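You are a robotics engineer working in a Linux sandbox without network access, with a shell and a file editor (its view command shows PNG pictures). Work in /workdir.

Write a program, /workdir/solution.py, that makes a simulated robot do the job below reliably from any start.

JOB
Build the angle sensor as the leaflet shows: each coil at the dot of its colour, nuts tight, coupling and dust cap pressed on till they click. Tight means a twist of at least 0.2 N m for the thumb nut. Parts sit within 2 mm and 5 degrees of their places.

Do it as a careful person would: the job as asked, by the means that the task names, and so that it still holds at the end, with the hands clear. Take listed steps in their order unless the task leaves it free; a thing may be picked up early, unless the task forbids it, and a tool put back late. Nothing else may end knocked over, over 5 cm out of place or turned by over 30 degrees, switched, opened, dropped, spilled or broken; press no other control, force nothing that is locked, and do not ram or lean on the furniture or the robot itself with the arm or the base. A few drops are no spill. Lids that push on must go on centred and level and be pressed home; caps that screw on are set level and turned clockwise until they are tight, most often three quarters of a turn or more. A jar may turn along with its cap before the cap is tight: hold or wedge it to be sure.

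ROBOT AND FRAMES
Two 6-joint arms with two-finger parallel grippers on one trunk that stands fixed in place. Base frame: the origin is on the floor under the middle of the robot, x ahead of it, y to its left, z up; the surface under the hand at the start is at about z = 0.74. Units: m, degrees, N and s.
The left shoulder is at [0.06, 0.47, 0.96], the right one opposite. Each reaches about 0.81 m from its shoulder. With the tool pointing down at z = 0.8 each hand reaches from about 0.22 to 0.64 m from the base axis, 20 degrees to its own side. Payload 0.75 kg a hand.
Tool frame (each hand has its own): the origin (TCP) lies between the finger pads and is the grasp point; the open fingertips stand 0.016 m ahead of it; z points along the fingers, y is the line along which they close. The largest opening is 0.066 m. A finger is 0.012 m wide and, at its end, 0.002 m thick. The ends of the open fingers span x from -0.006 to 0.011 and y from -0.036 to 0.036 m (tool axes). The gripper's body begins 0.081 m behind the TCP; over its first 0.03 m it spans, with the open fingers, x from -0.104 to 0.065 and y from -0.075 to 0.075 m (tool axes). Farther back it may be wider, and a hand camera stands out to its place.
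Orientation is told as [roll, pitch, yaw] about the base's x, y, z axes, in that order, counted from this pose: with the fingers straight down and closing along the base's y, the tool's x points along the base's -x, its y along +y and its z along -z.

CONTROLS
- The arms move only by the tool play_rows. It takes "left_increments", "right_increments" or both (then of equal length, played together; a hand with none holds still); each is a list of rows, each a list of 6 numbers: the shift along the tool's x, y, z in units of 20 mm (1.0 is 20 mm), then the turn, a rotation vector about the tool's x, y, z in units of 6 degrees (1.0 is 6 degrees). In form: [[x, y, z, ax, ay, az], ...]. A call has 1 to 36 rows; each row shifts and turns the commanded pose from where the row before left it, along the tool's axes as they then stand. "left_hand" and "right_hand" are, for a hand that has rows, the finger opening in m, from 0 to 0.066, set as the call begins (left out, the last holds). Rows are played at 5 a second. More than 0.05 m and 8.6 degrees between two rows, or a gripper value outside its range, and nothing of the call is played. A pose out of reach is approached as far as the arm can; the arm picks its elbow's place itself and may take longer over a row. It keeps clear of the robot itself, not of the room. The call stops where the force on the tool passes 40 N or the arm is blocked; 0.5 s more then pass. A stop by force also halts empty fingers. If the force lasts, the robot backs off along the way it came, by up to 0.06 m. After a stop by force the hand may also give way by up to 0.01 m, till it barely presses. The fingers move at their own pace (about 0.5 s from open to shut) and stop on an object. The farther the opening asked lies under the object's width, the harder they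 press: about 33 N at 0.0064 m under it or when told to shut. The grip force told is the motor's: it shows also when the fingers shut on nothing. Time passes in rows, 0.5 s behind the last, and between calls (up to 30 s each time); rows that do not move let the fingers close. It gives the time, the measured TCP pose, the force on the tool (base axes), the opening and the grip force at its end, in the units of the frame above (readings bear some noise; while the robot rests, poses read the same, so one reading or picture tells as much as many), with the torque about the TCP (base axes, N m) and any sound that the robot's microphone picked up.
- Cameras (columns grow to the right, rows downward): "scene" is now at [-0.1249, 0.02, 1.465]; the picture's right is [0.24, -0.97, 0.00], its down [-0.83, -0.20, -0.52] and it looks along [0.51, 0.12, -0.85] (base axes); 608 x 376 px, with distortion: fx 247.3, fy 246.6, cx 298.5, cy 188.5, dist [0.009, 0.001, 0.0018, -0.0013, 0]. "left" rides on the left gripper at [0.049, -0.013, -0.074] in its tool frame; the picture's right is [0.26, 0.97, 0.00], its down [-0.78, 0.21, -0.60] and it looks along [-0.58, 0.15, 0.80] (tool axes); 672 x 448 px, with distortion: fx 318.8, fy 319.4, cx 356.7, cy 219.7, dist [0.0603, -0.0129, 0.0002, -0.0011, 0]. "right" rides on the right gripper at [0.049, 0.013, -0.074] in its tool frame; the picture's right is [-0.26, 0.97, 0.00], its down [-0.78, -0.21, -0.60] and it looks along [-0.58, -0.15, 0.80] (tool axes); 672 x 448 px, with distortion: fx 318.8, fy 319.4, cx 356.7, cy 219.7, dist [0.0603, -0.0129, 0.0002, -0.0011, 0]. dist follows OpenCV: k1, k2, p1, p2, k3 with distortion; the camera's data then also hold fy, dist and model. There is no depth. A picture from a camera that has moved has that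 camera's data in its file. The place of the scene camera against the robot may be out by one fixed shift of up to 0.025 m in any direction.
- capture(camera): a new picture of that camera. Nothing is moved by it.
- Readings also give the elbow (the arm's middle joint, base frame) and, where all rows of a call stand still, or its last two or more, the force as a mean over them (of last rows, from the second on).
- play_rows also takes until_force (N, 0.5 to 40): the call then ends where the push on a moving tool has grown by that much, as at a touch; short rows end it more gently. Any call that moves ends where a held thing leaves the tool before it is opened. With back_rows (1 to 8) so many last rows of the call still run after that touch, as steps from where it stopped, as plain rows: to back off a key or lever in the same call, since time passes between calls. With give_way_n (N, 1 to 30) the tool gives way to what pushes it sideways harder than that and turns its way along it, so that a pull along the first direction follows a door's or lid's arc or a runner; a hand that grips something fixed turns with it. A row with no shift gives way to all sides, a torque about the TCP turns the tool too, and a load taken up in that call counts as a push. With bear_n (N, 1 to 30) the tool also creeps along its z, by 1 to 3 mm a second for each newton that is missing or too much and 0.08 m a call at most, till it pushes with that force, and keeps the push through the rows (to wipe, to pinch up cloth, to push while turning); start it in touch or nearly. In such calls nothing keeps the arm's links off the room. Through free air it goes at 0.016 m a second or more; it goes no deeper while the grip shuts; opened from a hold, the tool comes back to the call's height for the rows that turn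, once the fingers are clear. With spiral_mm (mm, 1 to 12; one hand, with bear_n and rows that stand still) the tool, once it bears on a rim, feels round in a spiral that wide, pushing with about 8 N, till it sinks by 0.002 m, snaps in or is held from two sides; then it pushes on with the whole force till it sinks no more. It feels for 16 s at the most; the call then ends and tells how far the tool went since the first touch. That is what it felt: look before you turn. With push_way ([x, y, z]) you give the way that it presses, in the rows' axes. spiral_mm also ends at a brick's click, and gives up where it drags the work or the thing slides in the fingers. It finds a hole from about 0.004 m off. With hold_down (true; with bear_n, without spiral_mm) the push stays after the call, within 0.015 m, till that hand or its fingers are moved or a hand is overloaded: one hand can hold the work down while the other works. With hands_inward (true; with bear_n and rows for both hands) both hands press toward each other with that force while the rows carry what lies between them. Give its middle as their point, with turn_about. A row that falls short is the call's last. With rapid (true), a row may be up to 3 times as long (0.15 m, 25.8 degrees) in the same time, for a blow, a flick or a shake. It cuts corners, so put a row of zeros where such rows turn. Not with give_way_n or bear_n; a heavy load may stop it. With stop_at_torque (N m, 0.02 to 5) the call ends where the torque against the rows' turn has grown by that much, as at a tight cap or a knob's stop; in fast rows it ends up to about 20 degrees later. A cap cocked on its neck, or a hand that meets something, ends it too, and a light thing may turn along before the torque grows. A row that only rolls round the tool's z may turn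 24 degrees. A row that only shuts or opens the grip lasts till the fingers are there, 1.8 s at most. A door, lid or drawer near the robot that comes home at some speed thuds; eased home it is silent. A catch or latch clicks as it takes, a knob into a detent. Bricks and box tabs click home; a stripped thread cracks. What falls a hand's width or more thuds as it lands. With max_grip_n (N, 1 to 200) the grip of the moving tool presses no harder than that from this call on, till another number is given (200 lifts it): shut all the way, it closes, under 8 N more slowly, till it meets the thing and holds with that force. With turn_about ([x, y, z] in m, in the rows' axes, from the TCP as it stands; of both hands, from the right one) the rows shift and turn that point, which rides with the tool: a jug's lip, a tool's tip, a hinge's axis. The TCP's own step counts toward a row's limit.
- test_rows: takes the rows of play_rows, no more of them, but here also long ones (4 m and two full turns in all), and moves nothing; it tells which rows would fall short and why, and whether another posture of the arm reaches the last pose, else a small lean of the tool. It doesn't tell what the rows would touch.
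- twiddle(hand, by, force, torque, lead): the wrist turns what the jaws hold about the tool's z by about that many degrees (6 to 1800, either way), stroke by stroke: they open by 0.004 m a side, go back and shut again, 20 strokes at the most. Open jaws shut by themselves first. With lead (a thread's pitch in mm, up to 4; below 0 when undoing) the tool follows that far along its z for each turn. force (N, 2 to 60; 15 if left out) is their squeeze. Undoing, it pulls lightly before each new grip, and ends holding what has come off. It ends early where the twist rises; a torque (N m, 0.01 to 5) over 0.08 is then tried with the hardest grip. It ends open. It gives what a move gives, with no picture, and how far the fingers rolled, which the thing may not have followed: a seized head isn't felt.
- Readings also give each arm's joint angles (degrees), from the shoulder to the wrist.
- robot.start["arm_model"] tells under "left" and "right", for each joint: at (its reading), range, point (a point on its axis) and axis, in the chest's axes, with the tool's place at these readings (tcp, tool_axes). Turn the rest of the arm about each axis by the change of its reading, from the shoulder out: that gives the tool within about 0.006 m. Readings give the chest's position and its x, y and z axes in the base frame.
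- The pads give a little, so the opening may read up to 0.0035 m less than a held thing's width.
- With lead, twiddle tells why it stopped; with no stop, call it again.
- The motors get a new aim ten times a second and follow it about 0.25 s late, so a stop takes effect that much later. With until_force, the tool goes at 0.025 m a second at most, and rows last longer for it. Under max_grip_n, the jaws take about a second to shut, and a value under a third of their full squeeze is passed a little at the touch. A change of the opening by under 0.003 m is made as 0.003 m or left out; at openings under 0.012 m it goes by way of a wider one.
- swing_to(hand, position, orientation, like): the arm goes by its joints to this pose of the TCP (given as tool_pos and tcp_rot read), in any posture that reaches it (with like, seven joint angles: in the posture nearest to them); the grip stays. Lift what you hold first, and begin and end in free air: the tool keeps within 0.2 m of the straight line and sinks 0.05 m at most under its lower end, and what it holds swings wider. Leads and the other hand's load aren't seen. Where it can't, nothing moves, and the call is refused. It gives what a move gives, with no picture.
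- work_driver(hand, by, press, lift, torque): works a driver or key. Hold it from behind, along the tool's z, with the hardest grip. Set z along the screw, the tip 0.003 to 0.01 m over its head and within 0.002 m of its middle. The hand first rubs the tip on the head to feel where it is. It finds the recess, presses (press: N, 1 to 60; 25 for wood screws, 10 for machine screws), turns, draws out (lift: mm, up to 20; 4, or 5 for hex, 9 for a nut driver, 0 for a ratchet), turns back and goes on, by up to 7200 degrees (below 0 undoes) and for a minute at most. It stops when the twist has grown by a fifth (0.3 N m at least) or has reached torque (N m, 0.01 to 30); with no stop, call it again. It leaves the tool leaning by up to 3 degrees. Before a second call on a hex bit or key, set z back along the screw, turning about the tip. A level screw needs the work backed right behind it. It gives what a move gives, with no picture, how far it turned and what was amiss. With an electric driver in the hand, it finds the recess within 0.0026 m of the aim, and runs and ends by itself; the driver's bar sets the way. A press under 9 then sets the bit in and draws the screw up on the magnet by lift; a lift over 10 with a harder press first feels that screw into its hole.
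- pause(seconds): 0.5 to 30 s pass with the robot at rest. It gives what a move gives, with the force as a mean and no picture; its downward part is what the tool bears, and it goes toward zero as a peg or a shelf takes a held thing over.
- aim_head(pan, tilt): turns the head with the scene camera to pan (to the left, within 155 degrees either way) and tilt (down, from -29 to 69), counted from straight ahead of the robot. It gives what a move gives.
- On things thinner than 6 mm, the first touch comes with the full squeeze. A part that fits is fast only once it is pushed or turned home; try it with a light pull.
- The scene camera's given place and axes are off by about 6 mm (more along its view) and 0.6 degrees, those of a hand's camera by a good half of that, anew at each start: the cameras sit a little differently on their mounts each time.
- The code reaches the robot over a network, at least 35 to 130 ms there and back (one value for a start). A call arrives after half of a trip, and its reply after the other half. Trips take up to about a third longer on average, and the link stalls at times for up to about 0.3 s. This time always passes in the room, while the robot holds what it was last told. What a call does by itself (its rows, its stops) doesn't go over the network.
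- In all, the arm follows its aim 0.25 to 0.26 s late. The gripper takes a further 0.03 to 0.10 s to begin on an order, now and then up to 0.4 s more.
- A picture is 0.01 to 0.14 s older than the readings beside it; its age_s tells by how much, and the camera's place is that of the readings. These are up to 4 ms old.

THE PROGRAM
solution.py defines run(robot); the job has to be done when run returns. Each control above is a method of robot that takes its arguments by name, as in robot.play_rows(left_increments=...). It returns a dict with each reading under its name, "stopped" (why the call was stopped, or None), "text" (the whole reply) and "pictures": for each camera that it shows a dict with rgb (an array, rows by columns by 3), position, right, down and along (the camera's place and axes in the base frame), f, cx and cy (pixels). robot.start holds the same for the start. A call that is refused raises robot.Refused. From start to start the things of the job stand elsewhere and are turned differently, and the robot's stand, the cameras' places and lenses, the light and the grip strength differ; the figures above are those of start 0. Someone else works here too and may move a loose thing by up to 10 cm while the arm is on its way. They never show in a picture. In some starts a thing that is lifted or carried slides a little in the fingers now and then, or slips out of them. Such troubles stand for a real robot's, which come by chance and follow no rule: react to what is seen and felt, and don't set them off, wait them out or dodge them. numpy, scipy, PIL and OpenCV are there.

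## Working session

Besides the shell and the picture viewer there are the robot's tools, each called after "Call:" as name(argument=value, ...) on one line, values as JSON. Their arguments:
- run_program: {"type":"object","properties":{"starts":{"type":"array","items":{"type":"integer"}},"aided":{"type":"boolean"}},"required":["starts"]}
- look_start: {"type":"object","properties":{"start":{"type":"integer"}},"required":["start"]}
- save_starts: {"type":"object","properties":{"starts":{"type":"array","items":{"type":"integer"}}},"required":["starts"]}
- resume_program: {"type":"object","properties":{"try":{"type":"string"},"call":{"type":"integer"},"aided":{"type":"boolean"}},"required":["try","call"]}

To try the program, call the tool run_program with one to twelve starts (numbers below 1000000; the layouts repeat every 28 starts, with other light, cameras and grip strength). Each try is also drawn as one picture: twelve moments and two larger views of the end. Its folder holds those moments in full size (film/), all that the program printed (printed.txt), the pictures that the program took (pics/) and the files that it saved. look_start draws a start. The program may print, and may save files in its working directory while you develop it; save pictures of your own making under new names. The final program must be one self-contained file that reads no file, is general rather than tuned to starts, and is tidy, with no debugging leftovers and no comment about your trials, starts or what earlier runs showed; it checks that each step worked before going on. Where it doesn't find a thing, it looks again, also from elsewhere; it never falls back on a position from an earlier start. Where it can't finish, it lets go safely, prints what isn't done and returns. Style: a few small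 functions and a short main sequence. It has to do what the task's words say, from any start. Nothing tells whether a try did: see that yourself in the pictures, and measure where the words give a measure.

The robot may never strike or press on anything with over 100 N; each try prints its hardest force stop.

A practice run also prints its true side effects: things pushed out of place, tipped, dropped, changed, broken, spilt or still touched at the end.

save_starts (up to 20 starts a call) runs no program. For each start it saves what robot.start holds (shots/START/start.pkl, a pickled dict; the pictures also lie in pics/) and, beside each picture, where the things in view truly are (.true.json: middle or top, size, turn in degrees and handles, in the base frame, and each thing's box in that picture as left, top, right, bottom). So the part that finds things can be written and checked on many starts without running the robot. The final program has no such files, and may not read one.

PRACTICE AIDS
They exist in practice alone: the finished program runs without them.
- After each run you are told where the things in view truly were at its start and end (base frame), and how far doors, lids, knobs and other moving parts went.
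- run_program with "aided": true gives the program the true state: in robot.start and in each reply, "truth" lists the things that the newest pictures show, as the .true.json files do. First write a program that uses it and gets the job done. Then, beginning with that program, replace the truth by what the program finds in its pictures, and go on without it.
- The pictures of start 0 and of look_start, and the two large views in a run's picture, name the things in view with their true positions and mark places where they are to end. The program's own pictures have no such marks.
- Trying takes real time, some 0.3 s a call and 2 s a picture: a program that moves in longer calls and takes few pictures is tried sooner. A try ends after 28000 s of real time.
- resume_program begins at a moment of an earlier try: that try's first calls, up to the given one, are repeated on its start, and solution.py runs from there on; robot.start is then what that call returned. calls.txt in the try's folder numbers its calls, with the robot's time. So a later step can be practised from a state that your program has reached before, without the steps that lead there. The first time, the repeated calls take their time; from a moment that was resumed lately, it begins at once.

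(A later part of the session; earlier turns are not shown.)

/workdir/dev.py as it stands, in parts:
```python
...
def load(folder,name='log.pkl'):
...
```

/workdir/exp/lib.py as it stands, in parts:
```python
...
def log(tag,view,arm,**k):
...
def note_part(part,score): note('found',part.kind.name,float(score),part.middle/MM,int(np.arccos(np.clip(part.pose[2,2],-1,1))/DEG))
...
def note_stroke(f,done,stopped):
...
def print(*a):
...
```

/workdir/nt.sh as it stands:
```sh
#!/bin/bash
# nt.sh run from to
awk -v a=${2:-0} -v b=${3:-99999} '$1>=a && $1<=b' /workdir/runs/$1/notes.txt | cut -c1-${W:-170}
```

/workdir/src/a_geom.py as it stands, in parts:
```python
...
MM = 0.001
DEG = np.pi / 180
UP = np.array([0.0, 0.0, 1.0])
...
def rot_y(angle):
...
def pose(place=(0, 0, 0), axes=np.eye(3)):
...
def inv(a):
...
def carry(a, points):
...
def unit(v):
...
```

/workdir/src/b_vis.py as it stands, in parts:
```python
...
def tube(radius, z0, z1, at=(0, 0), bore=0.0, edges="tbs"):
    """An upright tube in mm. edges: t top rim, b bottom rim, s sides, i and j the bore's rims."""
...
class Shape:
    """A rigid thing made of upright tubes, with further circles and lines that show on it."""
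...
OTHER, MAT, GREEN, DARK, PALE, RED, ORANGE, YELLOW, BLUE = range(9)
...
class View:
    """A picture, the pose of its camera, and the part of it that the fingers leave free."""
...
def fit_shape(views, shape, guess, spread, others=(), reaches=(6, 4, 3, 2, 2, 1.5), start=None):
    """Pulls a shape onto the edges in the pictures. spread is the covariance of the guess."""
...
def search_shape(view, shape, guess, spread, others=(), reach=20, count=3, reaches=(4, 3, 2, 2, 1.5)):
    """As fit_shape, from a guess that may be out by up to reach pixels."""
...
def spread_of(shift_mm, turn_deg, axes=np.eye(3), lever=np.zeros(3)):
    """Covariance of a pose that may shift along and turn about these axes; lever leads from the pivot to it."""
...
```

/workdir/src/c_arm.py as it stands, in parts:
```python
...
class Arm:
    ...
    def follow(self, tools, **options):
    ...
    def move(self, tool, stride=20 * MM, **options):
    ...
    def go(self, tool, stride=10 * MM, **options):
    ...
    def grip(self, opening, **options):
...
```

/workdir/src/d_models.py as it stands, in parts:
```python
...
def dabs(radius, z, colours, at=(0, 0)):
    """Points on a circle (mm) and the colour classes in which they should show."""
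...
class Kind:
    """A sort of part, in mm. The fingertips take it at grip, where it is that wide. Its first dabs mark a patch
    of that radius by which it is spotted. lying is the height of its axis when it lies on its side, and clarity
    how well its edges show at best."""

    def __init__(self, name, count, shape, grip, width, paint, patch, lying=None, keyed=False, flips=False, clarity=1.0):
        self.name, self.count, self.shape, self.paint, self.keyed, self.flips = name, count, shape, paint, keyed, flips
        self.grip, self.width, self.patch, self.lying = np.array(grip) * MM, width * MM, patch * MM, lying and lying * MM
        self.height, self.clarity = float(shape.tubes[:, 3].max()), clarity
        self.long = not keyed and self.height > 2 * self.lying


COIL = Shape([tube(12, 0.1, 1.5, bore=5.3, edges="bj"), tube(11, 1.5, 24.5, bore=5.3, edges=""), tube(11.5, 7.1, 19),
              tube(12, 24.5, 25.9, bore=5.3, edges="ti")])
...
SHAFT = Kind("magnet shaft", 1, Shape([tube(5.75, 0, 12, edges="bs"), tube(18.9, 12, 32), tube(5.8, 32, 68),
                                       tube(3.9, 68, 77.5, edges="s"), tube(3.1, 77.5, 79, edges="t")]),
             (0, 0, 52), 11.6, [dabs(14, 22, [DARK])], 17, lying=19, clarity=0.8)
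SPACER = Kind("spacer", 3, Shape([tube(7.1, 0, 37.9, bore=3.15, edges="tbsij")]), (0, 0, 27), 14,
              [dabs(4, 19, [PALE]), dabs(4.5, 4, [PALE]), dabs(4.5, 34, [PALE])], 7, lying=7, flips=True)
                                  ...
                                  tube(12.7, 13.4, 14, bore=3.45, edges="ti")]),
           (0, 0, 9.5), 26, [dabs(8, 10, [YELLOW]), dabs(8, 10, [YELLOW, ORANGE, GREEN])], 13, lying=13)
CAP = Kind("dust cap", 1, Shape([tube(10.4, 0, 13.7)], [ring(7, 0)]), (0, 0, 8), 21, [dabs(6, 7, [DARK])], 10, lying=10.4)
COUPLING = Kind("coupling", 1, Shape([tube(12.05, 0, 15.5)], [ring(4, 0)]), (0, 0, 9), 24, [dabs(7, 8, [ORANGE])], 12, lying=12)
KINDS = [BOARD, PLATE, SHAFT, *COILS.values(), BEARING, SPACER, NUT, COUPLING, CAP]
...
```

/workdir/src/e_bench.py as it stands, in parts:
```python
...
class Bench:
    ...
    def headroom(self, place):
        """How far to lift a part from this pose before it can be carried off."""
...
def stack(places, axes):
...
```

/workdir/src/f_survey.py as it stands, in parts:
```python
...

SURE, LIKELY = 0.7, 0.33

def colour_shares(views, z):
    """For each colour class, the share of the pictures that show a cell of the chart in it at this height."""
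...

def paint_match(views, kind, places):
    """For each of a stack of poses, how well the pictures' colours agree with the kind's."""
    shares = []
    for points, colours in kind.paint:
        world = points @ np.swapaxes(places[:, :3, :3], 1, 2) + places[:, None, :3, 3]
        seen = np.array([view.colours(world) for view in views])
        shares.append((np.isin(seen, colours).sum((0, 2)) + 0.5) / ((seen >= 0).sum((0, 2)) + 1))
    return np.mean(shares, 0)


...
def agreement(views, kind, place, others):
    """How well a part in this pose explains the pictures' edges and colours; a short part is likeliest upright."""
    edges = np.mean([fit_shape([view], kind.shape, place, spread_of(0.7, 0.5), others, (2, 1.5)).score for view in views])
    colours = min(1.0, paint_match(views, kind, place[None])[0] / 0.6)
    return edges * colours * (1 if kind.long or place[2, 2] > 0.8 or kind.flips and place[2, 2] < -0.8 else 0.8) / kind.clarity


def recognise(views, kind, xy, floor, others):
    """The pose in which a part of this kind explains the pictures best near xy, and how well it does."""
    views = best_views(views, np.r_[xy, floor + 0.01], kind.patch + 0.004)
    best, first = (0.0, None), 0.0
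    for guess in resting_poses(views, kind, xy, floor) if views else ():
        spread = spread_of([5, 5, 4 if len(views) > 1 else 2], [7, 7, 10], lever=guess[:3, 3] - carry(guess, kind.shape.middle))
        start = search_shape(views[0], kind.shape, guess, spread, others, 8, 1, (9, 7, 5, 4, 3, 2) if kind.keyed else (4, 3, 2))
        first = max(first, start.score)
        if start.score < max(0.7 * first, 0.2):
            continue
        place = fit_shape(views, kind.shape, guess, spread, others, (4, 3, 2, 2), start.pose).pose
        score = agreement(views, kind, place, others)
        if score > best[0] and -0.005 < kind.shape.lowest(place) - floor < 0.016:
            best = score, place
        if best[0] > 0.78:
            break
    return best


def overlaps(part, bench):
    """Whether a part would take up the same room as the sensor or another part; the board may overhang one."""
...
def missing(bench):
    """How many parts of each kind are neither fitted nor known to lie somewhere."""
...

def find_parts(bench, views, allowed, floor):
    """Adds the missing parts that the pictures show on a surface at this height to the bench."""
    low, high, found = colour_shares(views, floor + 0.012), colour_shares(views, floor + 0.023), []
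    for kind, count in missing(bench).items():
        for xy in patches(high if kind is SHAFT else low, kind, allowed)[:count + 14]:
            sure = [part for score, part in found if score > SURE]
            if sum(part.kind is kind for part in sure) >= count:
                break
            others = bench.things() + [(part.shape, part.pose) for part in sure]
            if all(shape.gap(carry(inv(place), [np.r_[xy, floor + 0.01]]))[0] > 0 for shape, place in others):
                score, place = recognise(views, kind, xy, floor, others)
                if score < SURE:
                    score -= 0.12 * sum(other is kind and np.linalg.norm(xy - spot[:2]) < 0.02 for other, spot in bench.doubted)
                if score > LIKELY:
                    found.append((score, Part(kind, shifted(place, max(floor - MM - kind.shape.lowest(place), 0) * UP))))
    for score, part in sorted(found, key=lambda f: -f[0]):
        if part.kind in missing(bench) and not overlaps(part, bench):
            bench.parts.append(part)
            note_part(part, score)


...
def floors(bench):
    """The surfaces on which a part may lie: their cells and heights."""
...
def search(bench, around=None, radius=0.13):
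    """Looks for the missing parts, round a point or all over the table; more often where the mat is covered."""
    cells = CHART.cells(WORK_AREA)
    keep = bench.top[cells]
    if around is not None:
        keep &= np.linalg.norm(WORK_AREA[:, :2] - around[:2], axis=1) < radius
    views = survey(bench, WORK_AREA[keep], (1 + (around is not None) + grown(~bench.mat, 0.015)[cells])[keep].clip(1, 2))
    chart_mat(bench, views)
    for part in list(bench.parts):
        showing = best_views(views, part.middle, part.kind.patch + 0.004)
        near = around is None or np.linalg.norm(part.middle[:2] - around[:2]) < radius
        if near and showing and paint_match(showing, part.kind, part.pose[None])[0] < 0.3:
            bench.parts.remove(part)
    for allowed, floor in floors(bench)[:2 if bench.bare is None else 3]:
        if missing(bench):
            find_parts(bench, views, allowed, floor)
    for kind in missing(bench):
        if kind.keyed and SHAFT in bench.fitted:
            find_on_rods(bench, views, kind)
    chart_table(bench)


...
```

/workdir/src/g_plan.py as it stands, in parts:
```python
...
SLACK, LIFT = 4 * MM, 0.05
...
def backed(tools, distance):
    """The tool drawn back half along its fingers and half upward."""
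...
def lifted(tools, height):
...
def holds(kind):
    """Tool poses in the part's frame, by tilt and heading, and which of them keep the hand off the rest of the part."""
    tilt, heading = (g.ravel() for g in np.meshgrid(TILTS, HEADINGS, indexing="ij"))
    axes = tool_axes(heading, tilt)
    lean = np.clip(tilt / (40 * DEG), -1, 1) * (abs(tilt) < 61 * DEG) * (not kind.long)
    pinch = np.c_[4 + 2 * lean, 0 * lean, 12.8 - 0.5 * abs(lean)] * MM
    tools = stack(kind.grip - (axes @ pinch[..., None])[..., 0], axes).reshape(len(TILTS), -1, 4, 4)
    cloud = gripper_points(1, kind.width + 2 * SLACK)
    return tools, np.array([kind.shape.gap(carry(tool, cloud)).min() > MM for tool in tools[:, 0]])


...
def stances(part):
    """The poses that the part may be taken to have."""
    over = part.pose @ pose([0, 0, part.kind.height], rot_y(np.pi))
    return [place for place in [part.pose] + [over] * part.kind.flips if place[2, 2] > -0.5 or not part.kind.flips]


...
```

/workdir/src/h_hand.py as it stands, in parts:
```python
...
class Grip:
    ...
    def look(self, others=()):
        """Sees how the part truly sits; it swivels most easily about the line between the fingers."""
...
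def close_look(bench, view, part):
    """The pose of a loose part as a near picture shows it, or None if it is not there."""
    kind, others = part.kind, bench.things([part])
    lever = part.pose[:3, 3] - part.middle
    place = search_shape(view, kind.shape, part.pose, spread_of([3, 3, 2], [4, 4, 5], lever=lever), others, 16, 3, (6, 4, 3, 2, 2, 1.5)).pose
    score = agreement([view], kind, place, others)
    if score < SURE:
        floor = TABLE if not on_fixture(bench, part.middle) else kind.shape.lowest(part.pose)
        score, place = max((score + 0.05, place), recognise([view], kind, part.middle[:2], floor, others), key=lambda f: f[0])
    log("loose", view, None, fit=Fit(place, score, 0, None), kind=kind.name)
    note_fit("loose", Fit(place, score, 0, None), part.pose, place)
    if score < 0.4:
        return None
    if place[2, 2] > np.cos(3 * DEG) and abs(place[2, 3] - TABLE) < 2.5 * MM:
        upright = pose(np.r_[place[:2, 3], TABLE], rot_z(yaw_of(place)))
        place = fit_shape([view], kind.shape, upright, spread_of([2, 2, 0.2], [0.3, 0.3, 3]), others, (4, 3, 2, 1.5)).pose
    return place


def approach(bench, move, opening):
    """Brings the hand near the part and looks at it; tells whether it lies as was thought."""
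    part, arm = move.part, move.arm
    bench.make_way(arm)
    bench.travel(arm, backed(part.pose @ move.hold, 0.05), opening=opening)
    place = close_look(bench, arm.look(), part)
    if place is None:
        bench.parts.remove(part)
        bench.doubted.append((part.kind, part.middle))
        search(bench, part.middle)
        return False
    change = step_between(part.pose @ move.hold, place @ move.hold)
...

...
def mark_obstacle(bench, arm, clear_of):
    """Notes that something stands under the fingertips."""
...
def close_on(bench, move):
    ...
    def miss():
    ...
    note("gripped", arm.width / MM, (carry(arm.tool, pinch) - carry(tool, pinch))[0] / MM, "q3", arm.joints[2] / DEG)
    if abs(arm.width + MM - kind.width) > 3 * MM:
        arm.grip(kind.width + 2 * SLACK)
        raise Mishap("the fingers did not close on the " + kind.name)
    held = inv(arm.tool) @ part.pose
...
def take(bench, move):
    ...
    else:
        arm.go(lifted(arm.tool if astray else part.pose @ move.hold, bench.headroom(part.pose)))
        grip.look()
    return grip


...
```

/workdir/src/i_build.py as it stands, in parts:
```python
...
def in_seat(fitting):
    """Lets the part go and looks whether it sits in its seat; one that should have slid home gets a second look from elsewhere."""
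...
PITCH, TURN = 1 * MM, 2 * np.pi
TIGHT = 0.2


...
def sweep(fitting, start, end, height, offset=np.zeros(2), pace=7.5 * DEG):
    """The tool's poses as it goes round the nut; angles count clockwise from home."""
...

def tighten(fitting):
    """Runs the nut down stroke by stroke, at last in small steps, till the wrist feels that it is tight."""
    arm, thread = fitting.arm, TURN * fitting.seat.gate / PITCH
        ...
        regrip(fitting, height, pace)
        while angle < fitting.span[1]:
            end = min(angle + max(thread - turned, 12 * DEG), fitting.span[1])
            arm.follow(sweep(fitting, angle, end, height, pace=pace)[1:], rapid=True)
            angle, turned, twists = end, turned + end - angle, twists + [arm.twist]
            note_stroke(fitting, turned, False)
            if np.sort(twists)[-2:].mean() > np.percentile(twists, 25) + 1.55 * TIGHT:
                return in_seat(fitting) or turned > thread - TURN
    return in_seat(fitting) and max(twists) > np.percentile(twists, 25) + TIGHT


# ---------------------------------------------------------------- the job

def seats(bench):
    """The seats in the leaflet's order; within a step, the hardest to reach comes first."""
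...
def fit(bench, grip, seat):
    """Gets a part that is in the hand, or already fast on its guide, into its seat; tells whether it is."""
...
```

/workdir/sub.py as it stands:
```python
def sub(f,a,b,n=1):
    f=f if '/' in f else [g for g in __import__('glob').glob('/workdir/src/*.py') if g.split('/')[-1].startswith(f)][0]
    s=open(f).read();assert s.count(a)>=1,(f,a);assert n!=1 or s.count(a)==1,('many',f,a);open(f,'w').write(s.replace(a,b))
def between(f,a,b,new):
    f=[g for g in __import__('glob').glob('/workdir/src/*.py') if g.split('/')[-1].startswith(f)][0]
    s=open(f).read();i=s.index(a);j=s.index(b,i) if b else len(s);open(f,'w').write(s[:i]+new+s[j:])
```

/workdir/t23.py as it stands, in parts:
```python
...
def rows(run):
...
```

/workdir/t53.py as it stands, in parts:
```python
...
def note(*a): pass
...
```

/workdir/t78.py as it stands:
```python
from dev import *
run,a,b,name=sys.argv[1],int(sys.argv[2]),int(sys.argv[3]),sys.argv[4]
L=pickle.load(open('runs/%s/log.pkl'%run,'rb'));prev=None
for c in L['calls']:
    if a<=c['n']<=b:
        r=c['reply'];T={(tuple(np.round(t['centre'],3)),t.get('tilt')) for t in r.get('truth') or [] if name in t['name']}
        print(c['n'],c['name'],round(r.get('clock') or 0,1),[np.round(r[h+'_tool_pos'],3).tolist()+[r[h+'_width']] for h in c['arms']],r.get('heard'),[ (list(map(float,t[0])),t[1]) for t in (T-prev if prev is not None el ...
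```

```bash
cd /workdir && W=130 ./nt.sh 071_start131 765 900 | grep -v -E "travel|sensor|back|peck" | head -70; python t78.py 071_start131 788 870 "thumb nut" | grep -v "\[\]$" | cut -c1-200; cat > chk.py <<'E'
# chk.py RUN... : last true tilt of the parts that must not be upside down
import pickle,glob,sys,numpy as np
for r in sys.argv[1:]:
  for d in sorted(glob.glob(f'runs/{r}_*')):
    try: L=pickle.load(open(d+'/log.pkl','rb'))
    except Exception: continue
    last={}
    for c in L['calls']:
        for t in c['reply'].get('truth') or []:
            rel=np.array(t['centre'])-L['base'][:3,3]
            if np.linalg.norm(rel[:2])<.065 and t['name'] in('thumb nut','dust cap','shaft coupling','ball bearing','magnet shaft','end plate','round circuit board'):
                last[t['name'],tuple(np.rint(rel[:2]/.03).astype(int).tolist()) if 'nut' in t['name'] else int(rel[2]>.03 and 'bear' in t['name'])]=(t.get('tilt'),t['centre'][2],c['n'])
    print(d[5:],' '.join(f"{k[0].split()[-1]}:{v[0]}" for k,v in last.items() if 'nut' not in k[0] or v[1]<.8195))
E
python chk.py 067 071 075
```

```text
768 SEATED? 0.7 94 [-0.3,-0.1,0.1,0.0,-0.1,-0.0] free 0.74 93 [-0.1,-0.2,0.8,-1.5,-2.3,-0.0] true [-0.1,0.7,-0.3] 0
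768 ===== 16 thumb nut t 1198 cpu 68 rss [346,252]
768 route thumb nut 1 left 0.18 5.0 0.13 0.059265457
770 loose 0.71 0 [-1.0,-0.5,-2.4,-1.1,1.8,0.2]
776 gripped 25.3 [0.1,0.2,-0.6] q3 55.51
778 held 0.71 65 [-2.4,-0.4,-0.7,-0.5,-4.1,-0.0]
778 arc [-84.0,140.0]
779 STOP stopped in row 14 (left hand): the held thing left the tool; the commanded pose is now the measured one
779 !! Trying again: the part slipped out of the fingers
788 found thumb nut 0.61 [489.8,-55.6,746.1] 179
788 route thumb nut 2 right 15.46 150.0 6.43 2.6637485
791 loose 0.72 0 [-0.0,2.3,-1.5,1.4,0.2,-0.1]
793 !! Trying again: something is in the way of the fingers
839 found thumb nut 0.76 [493.0,-54.6,746.3] 2
839 route thumb nut 1 left 2.08 30.0 1.05 1.0313641
842 loose 0.63 0 [-3.2,3.2,-3.8,0.8,2.0,0.0]
842 route thumb nut 1 left 3.98 30.0 2.95 1.0313641
842 route thumb nut 2 right 3.95 10.0 1.29 0.078525215
845 loose 0.62 0 [1.8,-0.3,-0.8,-2.3,-0.4,-0.1]
853 gripped 25.0 [2.9,-0.7,0.9] q3 39.77
855 held 0.69 64 [-0.0,-0.2,-1.4,0.1,0.7,-0.0]
857 held 0.68 65 [0.3,-0.0,-0.2,0.2,1.0,-0.1]
862 route thumb nut 1 left 0.08 0.0 0.04 0.039522536
865 loose 0.74 0 [-0.9,-1.8,-4.9,3.8,0.2,0.1]
865 route thumb nut 1 left 0.77 5.0 0.71 0.059265457
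867 loose 0.67 0 [-1.1,-0.0,-2.5,-1.7,0.8,0.1]
876 gripped 25.0 [0.6,-1.2,-0.1] q3 63.9
878 held 0.66 65 [-0.6,-0.6,-0.7,-0.8,0.3,0.1]
878 arc [-100.0,140.0]
881 held 0.65 65 [-0.0,-0.0,0.0,-0.4,0.0,0.1]
881   true-mine [89.2,-51.4,-12.8] tilt 0 0.2
887  stroke 140 [-1.9,-0.2,0.7] tq 0.06 
895  stroke 380 [-1.8,-0.5,2.2] tq 0.12 
898  stroke 620 [-1.3,0.1,1.5] tq 0.08 
788 capture 0 [] None [([0.58, 0.1, 0.818], 0), ([0.49, 0.048, 0.818], 0)]
067_start122 bearing:0 bearing:0 shaft:0 board:0 plate:0 nut:0 nut:0
067_start123 bearing:0 bearing:0 shaft:0 board:0 plate:0 nut:0
067_start125 bearing:0 bearing:0 shaft:0 board:0 plate:0 nut:0
067_start127 bearing:2 bearing:0
067_start129 bearing:2 bearing:0
067_start130 bearing:0 bearing:0 shaft:0 board:0 plate:0 nut:0 nut:0
067_start131 bearing:178 bearing:180
067_start132 bearing:0 bearing:0 shaft:0 board:0 plate:0 nut:0
067_start150 bearing:0 bearing:0 shaft:0 board:0 plate:0 nut:0 nut:0
067_start38 bearing:0 bearing:0 shaft:1 board:0 plate:0 nut:0 nut:0
067_start44 bearing:0 bearing:0 shaft:0 board:0 plate:0 nut:0
067_start60 bearing:0 bearing:0 shaft:0 board:0 plate:0 nut:0 nut:0
071_start127 bearing:0 bearing:0 shaft:0 board:0 plate:0 nut:0 nut:0
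071_start131 bearing:0 bearing:0 shaft:0 board:0 plate:0 nut:0
071_start133 bearing:0 bearing:0 shaft:0 board:0 plate:0 nut:0
071_start134 bearing:0 bearing:0 shaft:0 board:0 plate:0 nut:0 nut:0
071_start135 bearing:0 bearing:0 shaft:0 board:0 plate:0 nut:0 nut:0
071_start136 bearing:0 bearing:0 shaft:0 board:0 plate:0 nut:0 nut:0
071_start137 bearing:0 bearing:0 shaft:0 board:0 plate:0 nut:0
071_start138 bearing:0 bearing:0 shaft:0 board:0 plate:0 nut:0 nut:0
071_start139 bearing:0 bearing:0 shaft:0 board:0 plate:0 nut:0 nut:0
071_start140 bearing:2 bearing:0
071_start141 bearing:0 bearing:0 shaft:0 board:0 plate:0 nut:0 nut:0
071_start142 bearing:0 bearing:0 shaft:0 board:0 plate:0 nut:0
075_start143 bearing:0 bearing:0 shaft:0 board:0 plate:0 nut:0 nut:0
075_start144 bearing:0 bearing:0 shaft:0 board:0 plate:0 nut:0 nut:0
075_start145 bearing:0 bearing:0 shaft:0 board:0 plate:0 nut:0 nut:0
075_start146 bearing:0 bearing:0 shaft:0 board:0 plate:0 nut:0 nut:180
075_start147 bearing:0 bearing:0 shaft:0 board:0 plate:0 nut:0 nut:0
075_start148 bearing:0 bearing:0 shaft:0 board:0 plate:0 nut:0 nut:0
075_start149 bearing:1 bearing:0
075_start151 bearing:0 bearing:0 shaft:1 board:0 plate:0 nut:0
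075_start152 bearing:0 bearing:0 shaft:1 board:0 plate:0 nut:0
075_start154 bearing:0 bearing:0 shaft:0 board:0 plate:0 nut:0 nut:0
075_start155 bearing:0 bearing:0 shaft:0 board:0 plate:0 nut:0
075_start161 bearing:0 bearing:0 shaft:0 board:0 plate:0 nut:0
```

```bash
cd /workdir && grep -E "SEATED|=====" runs/071_start131/notes.txt | tail -6; python show.py s2 c340 071_start131 791r 845r 878r $(grep SEATED runs/071_start131/notes.txt | tail -3 | awk '{printf "%sr ",$1}') && echo ok
```

```text
768 ===== 16 thumb nut t 1198 cpu 68 rss [346,252]
937 SEATED? 0.28 94 [0.0,0.1,0.0,0.0,-0.0,0.0] free 0.57 93 [0.4,-2.1,-2.3,-2.5,-0.9,125.8] true [89.4,-52.0,-0.8] 0
937 ===== 17 dust cap t 1487 cpu 82 rss [346,279]
961 SEATED? 0.71 74 [0.4,0.3,0.2,-0.2,0.2,-0.0] free 0.76 74 [0.2,0.1,0.4,-0.6,1.2,-0.0] true None None
961 ===== 18 coupling t 1523 cpu 83 rss [346,279]
988 SEATED? 0.89 83 [0.0,-0.7,-0.2,0.3,0.0,0.0] free 0.91 84 [0.5,-0.9,-1.1,0.5,-0.5,28.1] true None None
ok
```

View /workdir/v/a.png

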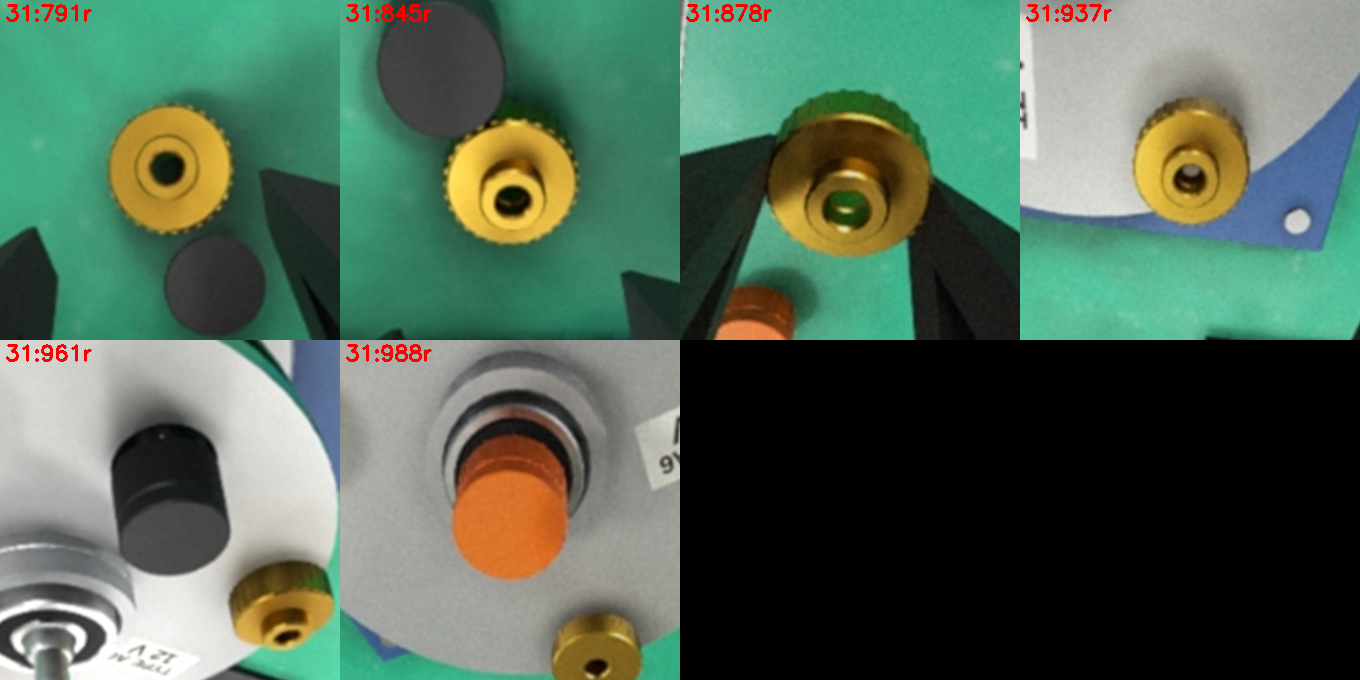

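```bash
cd /workdir && cat > ed.py <<'E'
from sub import *
# models
sub('d','''how well its edges show at best."""

    def __init__(self, name, count, shape, grip, width, paint, patch, lying=None, keyed=False, flips=False, clarity=1.0):''',
'''how well its edges show at best. mouth is the radius of a circle that only its underside has."""

    def __init__(self, name, count, shape, grip, width, paint, patch, lying=None, keyed=False, flips=False, clarity=1.0, mouth=None):''')
sub('d','''        self.long = not keyed and self.height > 2 * self.lying
''','''        self.long = not keyed and self.height > 2 * self.lying
        self.mouth = mouth and Shape([tube(mouth, 0, 1, edges="b")])
        self.turn_over = pose(shape.tubes[shape.tubes[:, 4].argmax(), 2:4].sum() * UP if mouth else self.height * UP, rot_y(np.pi))
''')
sub('d','13, lying=13)','13, lying=13, mouth=7)')
sub('d','10, lying=10.4)','10, lying=10.4, mouth=7)')
sub('d','[dabs(7, 8, [ORANGE])], 12, lying=12)','[dabs(7, 8, [ORANGE])], 12, lying=12, mouth=4)')
sub('d','''SPACER = Kind(''','''STEM = [dabs(2, z, [PALE, DARK]) for z in (48, 56, 64, 72)]
SPACER = Kind(''')
sub('g','''    over = part.pose @ pose([0, 0, part.kind.height], rot_y(np.pi))
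''','''    over = part.pose @ part.kind.turn_over
''')
sub('g','''    lean = np.clip(tilt / (40 * DEG), -1, 1) * (abs(tilt) < 61 * DEG) * (not kind.long)
''','''    slant, from_below = np.arctan(np.tan(tilt)), np.outer(abs(tilt) > 91 * DEG, 2.5 * MM * UP)
    lean = np.clip(slant / (40 * DEG), -1, 1) * (abs(slant) < 61 * DEG) * (not kind.long)
''')
sub('g','stack(kind.grip - (axes @ pinch','stack(kind.grip - from_below - (axes @ pinch')
# survey
sub('f','''def paint_match(views, kind, places):
    """For each of a stack of poses, how well the pictures' colours agree with the kind's."""
    shares = []
    for points, colours in kind.paint:''','''def paint_match(views, paint, places):
    """For each of a stack of poses, how well the pictures' colours agree with those of the dabs."""
    shares = []
    for points, colours in paint:''')
sub('f','paint_match(views, kind, ','paint_match(views, kind.paint, ',3)
sub('f','paint_match(showing, part.kind, ','paint_match(showing, part.kind.paint, ')
sub('f','''    """How well a part in this pose explains the pictures' edges and colours; a short part is likeliest upright."""
''','''    """How well a part in this pose explains the pictures' edges and colours; a short part is likeliest upright.
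    The shaft's stem mirrors the mat unless it lies."""
''')
sub('f','''    return edges * colours * (1 if''','''    if kind is SHAFT and abs(place[2, 2]) < 0.5:
        colours *= 0.5 + 0.7 * paint_match(views, STEM, place[None])[0]
    return edges * colours * (1 if''')
sub('f','''def recognise(views''','''def which_way_round(view, kind, place, others):
    """The pose, turned over if need be, so that its underside faces the camera only where the picture shows that."""
    facing = -unit(view.camera[:3, 3] - place[:3, 3]) @ place[:3, 2]
    if not kind.mouth or abs(facing) < 0.35:
        return place
    under, top = [place, place @ kind.turn_over][::1 if facing > 0 else -1]
    spread = spread_of(1, 4, lever=under[:3, 3] - carry(under, kind.grip))
    mouth = fit_shape([view], kind.mouth, fit_shape([view], kind.shape, under, spread, others).pose, spread_of(0.4, 0.3), others, (2, 1.5))
    note("mouth", kind.name, float(mouth.score), mouth.count, float(facing))
    return place if mouth.count < 12 else under if mouth.score > 0.38 else top


def recognise(views''')
between('f','def find_parts','    for kind, count in missing','''def spot_parts(bench, views, allowed, floor):
    """What may be missing parts on a surface at this height, and how well each explains the pictures."""
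    low, high, found = colour_shares(views, floor + 0.012), colour_shares(views, floor + 0.023), []
''')
sub('f','''    for score, part in sorted(found, key=lambda f: -f[0]):
        if part.kind in missing(bench) and not overlaps(part, bench):
            bench.parts.append(part)
            note_part(part, score)
''','''    return found


def find_parts(bench, views):
    """Adds the missing parts that the pictures show to the bench; a doubtful one only when no surface has a better one."""
    def adopt(least):
        for score, part in sorted(found, key=lambda f: -f[0]):
            if score > least and part.kind in missing(bench) and not overlaps(part, bench):
                bench.parts.append(part)
                note_part(part, score)

    found = []
    for allowed, floor in floors(bench)[:2 if bench.bare is None else 3]:
        found += spot_parts(bench, views, allowed, floor) if missing(bench) else []
        adopt(FAIR)
    adopt(LIKELY)
''')
sub('f','SURE, LIKELY = 0.7, 0.33','SURE, FAIR, LIKELY = 0.7, 0.55, 0.33')
sub('f','''    for allowed, floor in floors(bench)[:2 if bench.bare is None else 3]:
        if missing(bench):
            find_parts(bench, views, allowed, floor)
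''','''    find_parts(bench, views)
''')
# hand
sub('h','''    place = search_shape(view, kind.shape, part.pose, spread_of([3, 3, 2], [4, 4, 5], lever=lever), others, 16, 3, (6, 4, 3, 2, 2, 1.5)).pose
    score = agreement([view], kind, place, others)
''','''    fit = search_shape(view, kind.shape, part.pose, spread_of([3, 3, 2], [4, 4, 5], lever=lever), others, 16, 3, (6, 4, 3, 2, 2, 1.5))
    score, place = agreement([view], kind, fit.pose, others), fit.pose
''')
sub('h','''    if score < 0.4:
        return None
''','''    if score < 0.4 and fit.score < 0.62:
        return None
    place = which_way_round(view, kind, place, others)
''')
sub('h','''def approach(bench''','''def look_again(bench, part):
    """Searches round the place where the part was wrongly thought to be."""
    bench.parts.remove(part)
    bench.doubted.append((part.kind, part.middle))
    search(bench, part.middle)


def approach(bench''')
sub('h','''        bench.parts.remove(part)
        bench.doubted.append((part.kind, part.middle))
        search(bench, part.middle)
        return False''','''        look_again(bench, part)
        return False''')
sub('h','''    if abs(arm.width + MM - kind.width) > 3 * MM:
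        arm.grip(kind.width + 2 * SLACK)
        raise''','''    excess = arm.width + MM - kind.width
    if abs(excess) > 3 * MM:
        arm.grip(kind.width + 2 * SLACK)
        mark_obstacle(bench, arm, part)
        arm.go(backed(tool, 0.05))
        if excess < 0:
            look_again(bench, part)
        raise''')
sub('h','''        arm.go(lifted(arm.tool if astray else part.pose @ move.hold, bench.headroom(part.pose)))
        grip.look()
''','''        arm.go(lifted(arm.tool if astray else part.pose @ move.hold, bench.headroom(part.pose)))
        view = grip.look()
        grip.hold = inv(which_way_round(view, part.kind, part.pose, ())) @ part.pose @ grip.hold
''')
# nuts
sub('i','TIGHT = 0.2\n','TIGHT, MOST_FRICTION = 0.2, 0.15\n')
between('i','''        while angle < fitting.span[1]:''','''

# ---------------------------------------------------------------- the job''','''        while angle < fitting.span[1]:
            end = min(angle + max(thread - turned, 12 * DEG), fitting.span[1])
            with contextlib.suppress(Slip):
                arm.follow(sweep(fitting, angle, end, height, pace=pace)[1:], rapid=True)
            angle, turned, twists = end, turned + end - angle, twists + [arm.twist]
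            note_stroke(fitting, turned, False)
            if nut_torque(twists) > 1.55 * TIGHT:
                return in_seat(fitting) or turned > thread - TURN
            if np.linalg.norm(fitting.miss()[0, :2]) > 3.5 * MM:
                break
    return in_seat(fitting) and nut_torque(twists) > TIGHT
''')
sub('i','''def tighten(fitting):
    """Runs the nut down stroke by stroke, at last in small steps, till the wrist feels that it is tight."""''','''def nut_torque(twists):
    """The hardest twists that the wrist has read, less the friction that it reads while the nut runs freely."""
    return np.sort(twists)[-2:].mean() - min(np.percentile(twists, 25), MOST_FRICTION)


def tighten(fitting):
    """Runs the nut down stroke by stroke, at last in small steps, till the wrist feels that it is tight.
    A stroke ends early where the fingers begin to roll off."""''')
E
python ed.py; cat > t91.py <<'E'
from t53 import *
import re
K={k.name:k for k in KINDS};rows=[];got=[]
dev.note=lambda *a:got.append(a)
for run in sorted(glob.glob('runs/07[15]_*')+glob.glob('runs/06[0-8]_*')) if len(sys.argv)<2 else sorted(glob.glob(f'runs/{sys.argv[1]}_*')):
    run=run[5:]
    try: L=pickle.load(open(f'runs/{run}/log.pkl','rb'))
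    except Exception: continue
    last=None
    for d in L['log']:
        if (d['tag']=='loose' or d['tag']=='held' and last=='loose') and K[d['kind']].mouth and 'pic' in d and d['fit'][1]>.4:
            p=dict(d['pic']);p['rgb']=cv2.imdecode(p['rgb'],1);v=View(p,d['camera']);v.free=cv2.imdecode(d['free'],0)
            got.clear();which_way_round(v,K[d['kind']],d['fit'][0],())
            if got: rows.append((d['kind'],d['tag'],round(float(got[0][2]),2),got[0][3],round(got[0][4],2),run,d['n']))
        last=d['tag']
for k in ('thumb nut','dust cap','coupling'):
    R_=[r for r in rows if r[0]==k]
    if R_: print(k,len(R_),np.percentile([r[2] for r in R_],[50,90]));[print('  ',r) for r in R_ if r[2]>.22]
E
python t91.py
```

```text
thumb nut 265 [0.05 0.2 ]
   ('thumb nut', 'loose', 0.25, 25, -0.71, '067_start125', 545)
   ('thumb nut', 'held', 0.23, 25, -0.77, '067_start130', 663)
   ('thumb nut', 'held', 0.25, 25, -0.76, '067_start132', 562)
   ('thumb nut', 'held', 0.26, 25, -0.75, '067_start150', 525)
   ('thumb nut', 'held', 0.23, 25, -0.76, '067_start38', 655)
   ('thumb nut', 'held', 0.26, 25, -0.75, '067_start44', 681)
   ('thumb nut', 'loose', 0.84, 25, 0.99, '071_start131', 791)
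   ('thumb nut', 'loose', 0.34, 25, -0.75, '071_start131', 842)
   ('thumb nut', 'loose', 0.52, 25, -0.89, '071_start131', 845)
   ('thumb nut', 'held', 0.49, 25, -0.79, '071_start131', 855)
   ('thumb nut', 'loose', 0.34, 25, -0.98, '071_start131', 865)
   ('thumb nut', 'loose', 0.57, 25, -0.94, '071_start131', 867)
   ('thumb nut', 'held', 0.4, 25, -0.86, '071_start131', 878)
   ('thumb nut', 'loose', 0.58, 25, -0.97, '075_start146', 1085)
   ('thumb nut', 'loose', 0.4, 25, -0.91, '075_start146', 1087)
   ('thumb nut', 'held', 0.33, 25, -0.85, '075_start146', 1093)
   ('thumb nut', 'loose', 0.37, 25, -0.97, '075_start146', 1127)
   ('thumb nut', 'held', 0.23, 25, -0.73, '075_start152', 517)
dust cap 63 [0.01 0.03]
coupling 62 [0.01 0.05]
```

```bash
cd /workdir && ls && wc -l src/*.py && cat t91.py && cat exp/haul.py && cat mk.sh
```

```text
both.sh
cams7.pkl
cams7b.pkl
chk.py
dev.py
ed.py
exp
final.py
final_v1.py
lint.py
mk.sh
mont.py
nt.sh
pics
pm.py
runs
shots
show.py
sm.sh
solution.py
src
src_old1
src_old2
src_old3
src_old4
src_old5
src_old6
src_old7
src_old8
start0
sub.py
t1.py
t10.py
t11.py
t12.py
t13.py
t14.py
t15.py
t16.py
t17.py
t18.py
t19.py
t2.py
t20.py
t21.py
t22.py
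t23.py
t24.py
t25.py
t26.py
t27.py
t3.py
t30.py
t31.py
t32.py
t33.py
t34.py
t35.py
t36.py
t4.py
t40.py
t41.py
t42.py
t43.py
t44.py
t45.py
t46.py
t47.py
t48.py
t49.py
t5.py
t50.py
t51.py
t52.py
t53.py
t54.py
t55.py
t56.py
t57.py
t58.py
t59.py
t6.py
t60.py
t61.py
t62.py
t63.py
t64.py
t65.py
t66.py
t67.py
t68.py
t69.py
t7.py
t70.py
t71.py
t72.py
t73.py
t74.py
t75.py
t76.py
t77.py
t78.py
t79.py
t8.py
t80.py
t81.py
t82.py
t83.py
t84.py
t85.py
t86.py
t87.py
t88.py
t89.py
t9.py
t90.py
t91.py
v
    90 src/a_geom.py
   261 src/b_vis.py
   247 src/c_arm.py
    77 src/d_models.py
   302 src/e_bench.py
   283 src/f_survey.py
   248 src/g_plan.py
   289 src/h_hand.py
   528 src/i_build.py
  2325 total
from t53 import *
import re
K={k.name:k for k in KINDS};rows=[];got=[]
dev.note=lambda *a:got.append(a)
for run in sorted(glob.glob('runs/07[15]_*')+glob.glob('runs/06[0-8]_*')) if len(sys.argv)<2 else sorted(glob.glob(f'runs/{sys.argv[1]}_*')):
    run=run[5:]
    try: L=pickle.load(open(f'runs/{run}/log.pkl','rb'))
    except Exception: continue
    last=None
    for d in L['log']:
        if (d['tag']=='loose' or d['tag']=='held' and last=='loose') and K[d['kind']].mouth and 'pic' in d and d['fit'][1]>.4:
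            p=dict(d['pic']);p['rgb']=cv2.imdecode(p['rgb'],1);v=View(p,d['camera']);v.free=cv2.imdecode(d['free'],0)
            got.clear();which_way_round(v,K[d['kind']],d['fit'][0],())
            if got: rows.append((d['kind'],d['tag'],round(float(got[0][2]),2),got[0][3],round(got[0][4],2),run,d['n']))
        last=d['tag']
for k in ('thumb nut','dust cap','coupling'):
    R_=[r for r in rows if r[0]==k]
    if R_: print(k,len(R_),np.percentile([r[2] for r in R_],[50,90]));[print('  ',r) for r in R_ if r[2]>.22]
def run(robot):
    bench=recorded(robot);G=globals();plain=G['pressing_pose'];rng=np.random.default_rng(1)
    try:
        persist(bench,look_round,tries=3);t0=time.time()
        def skew(bench,arm,part,point,openings,weight):
            return plain(bench,arm,part,point,openings,-0.5,heading_to(arm,point)+np.array([rng.uniform(-1,1)]))
        G['pressing_pose']=skew
        while time.time()-t0<8*60:
            parts=[p for p in bench.parts if abs(p.pose[2,2])<.5]
            if not parts: break
            part=parts[rng.integers(len(parts))];was=part.middle
            try:
                haul_in(bench,part)
                if part in bench.parts: bench.parts.remove(part)
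                search(bench,part.middle,.08);note('RESULT',part.kind.name,was/MM,part.middle/MM,bench.parts[-1].middle/MM)
            except Mishap as e:
                note('!!',e)
                with contextlib.suppress(Mishap): recover(bench)
    finally: dump(bench)
#!/bin/bash
cd /workdir; cat src/*.py exp/lib.py $(for f in "$@"; do echo exp/$f.py; done) > solution.py; python -c "import ast;ast.parse(open('solution.py').read())"
```

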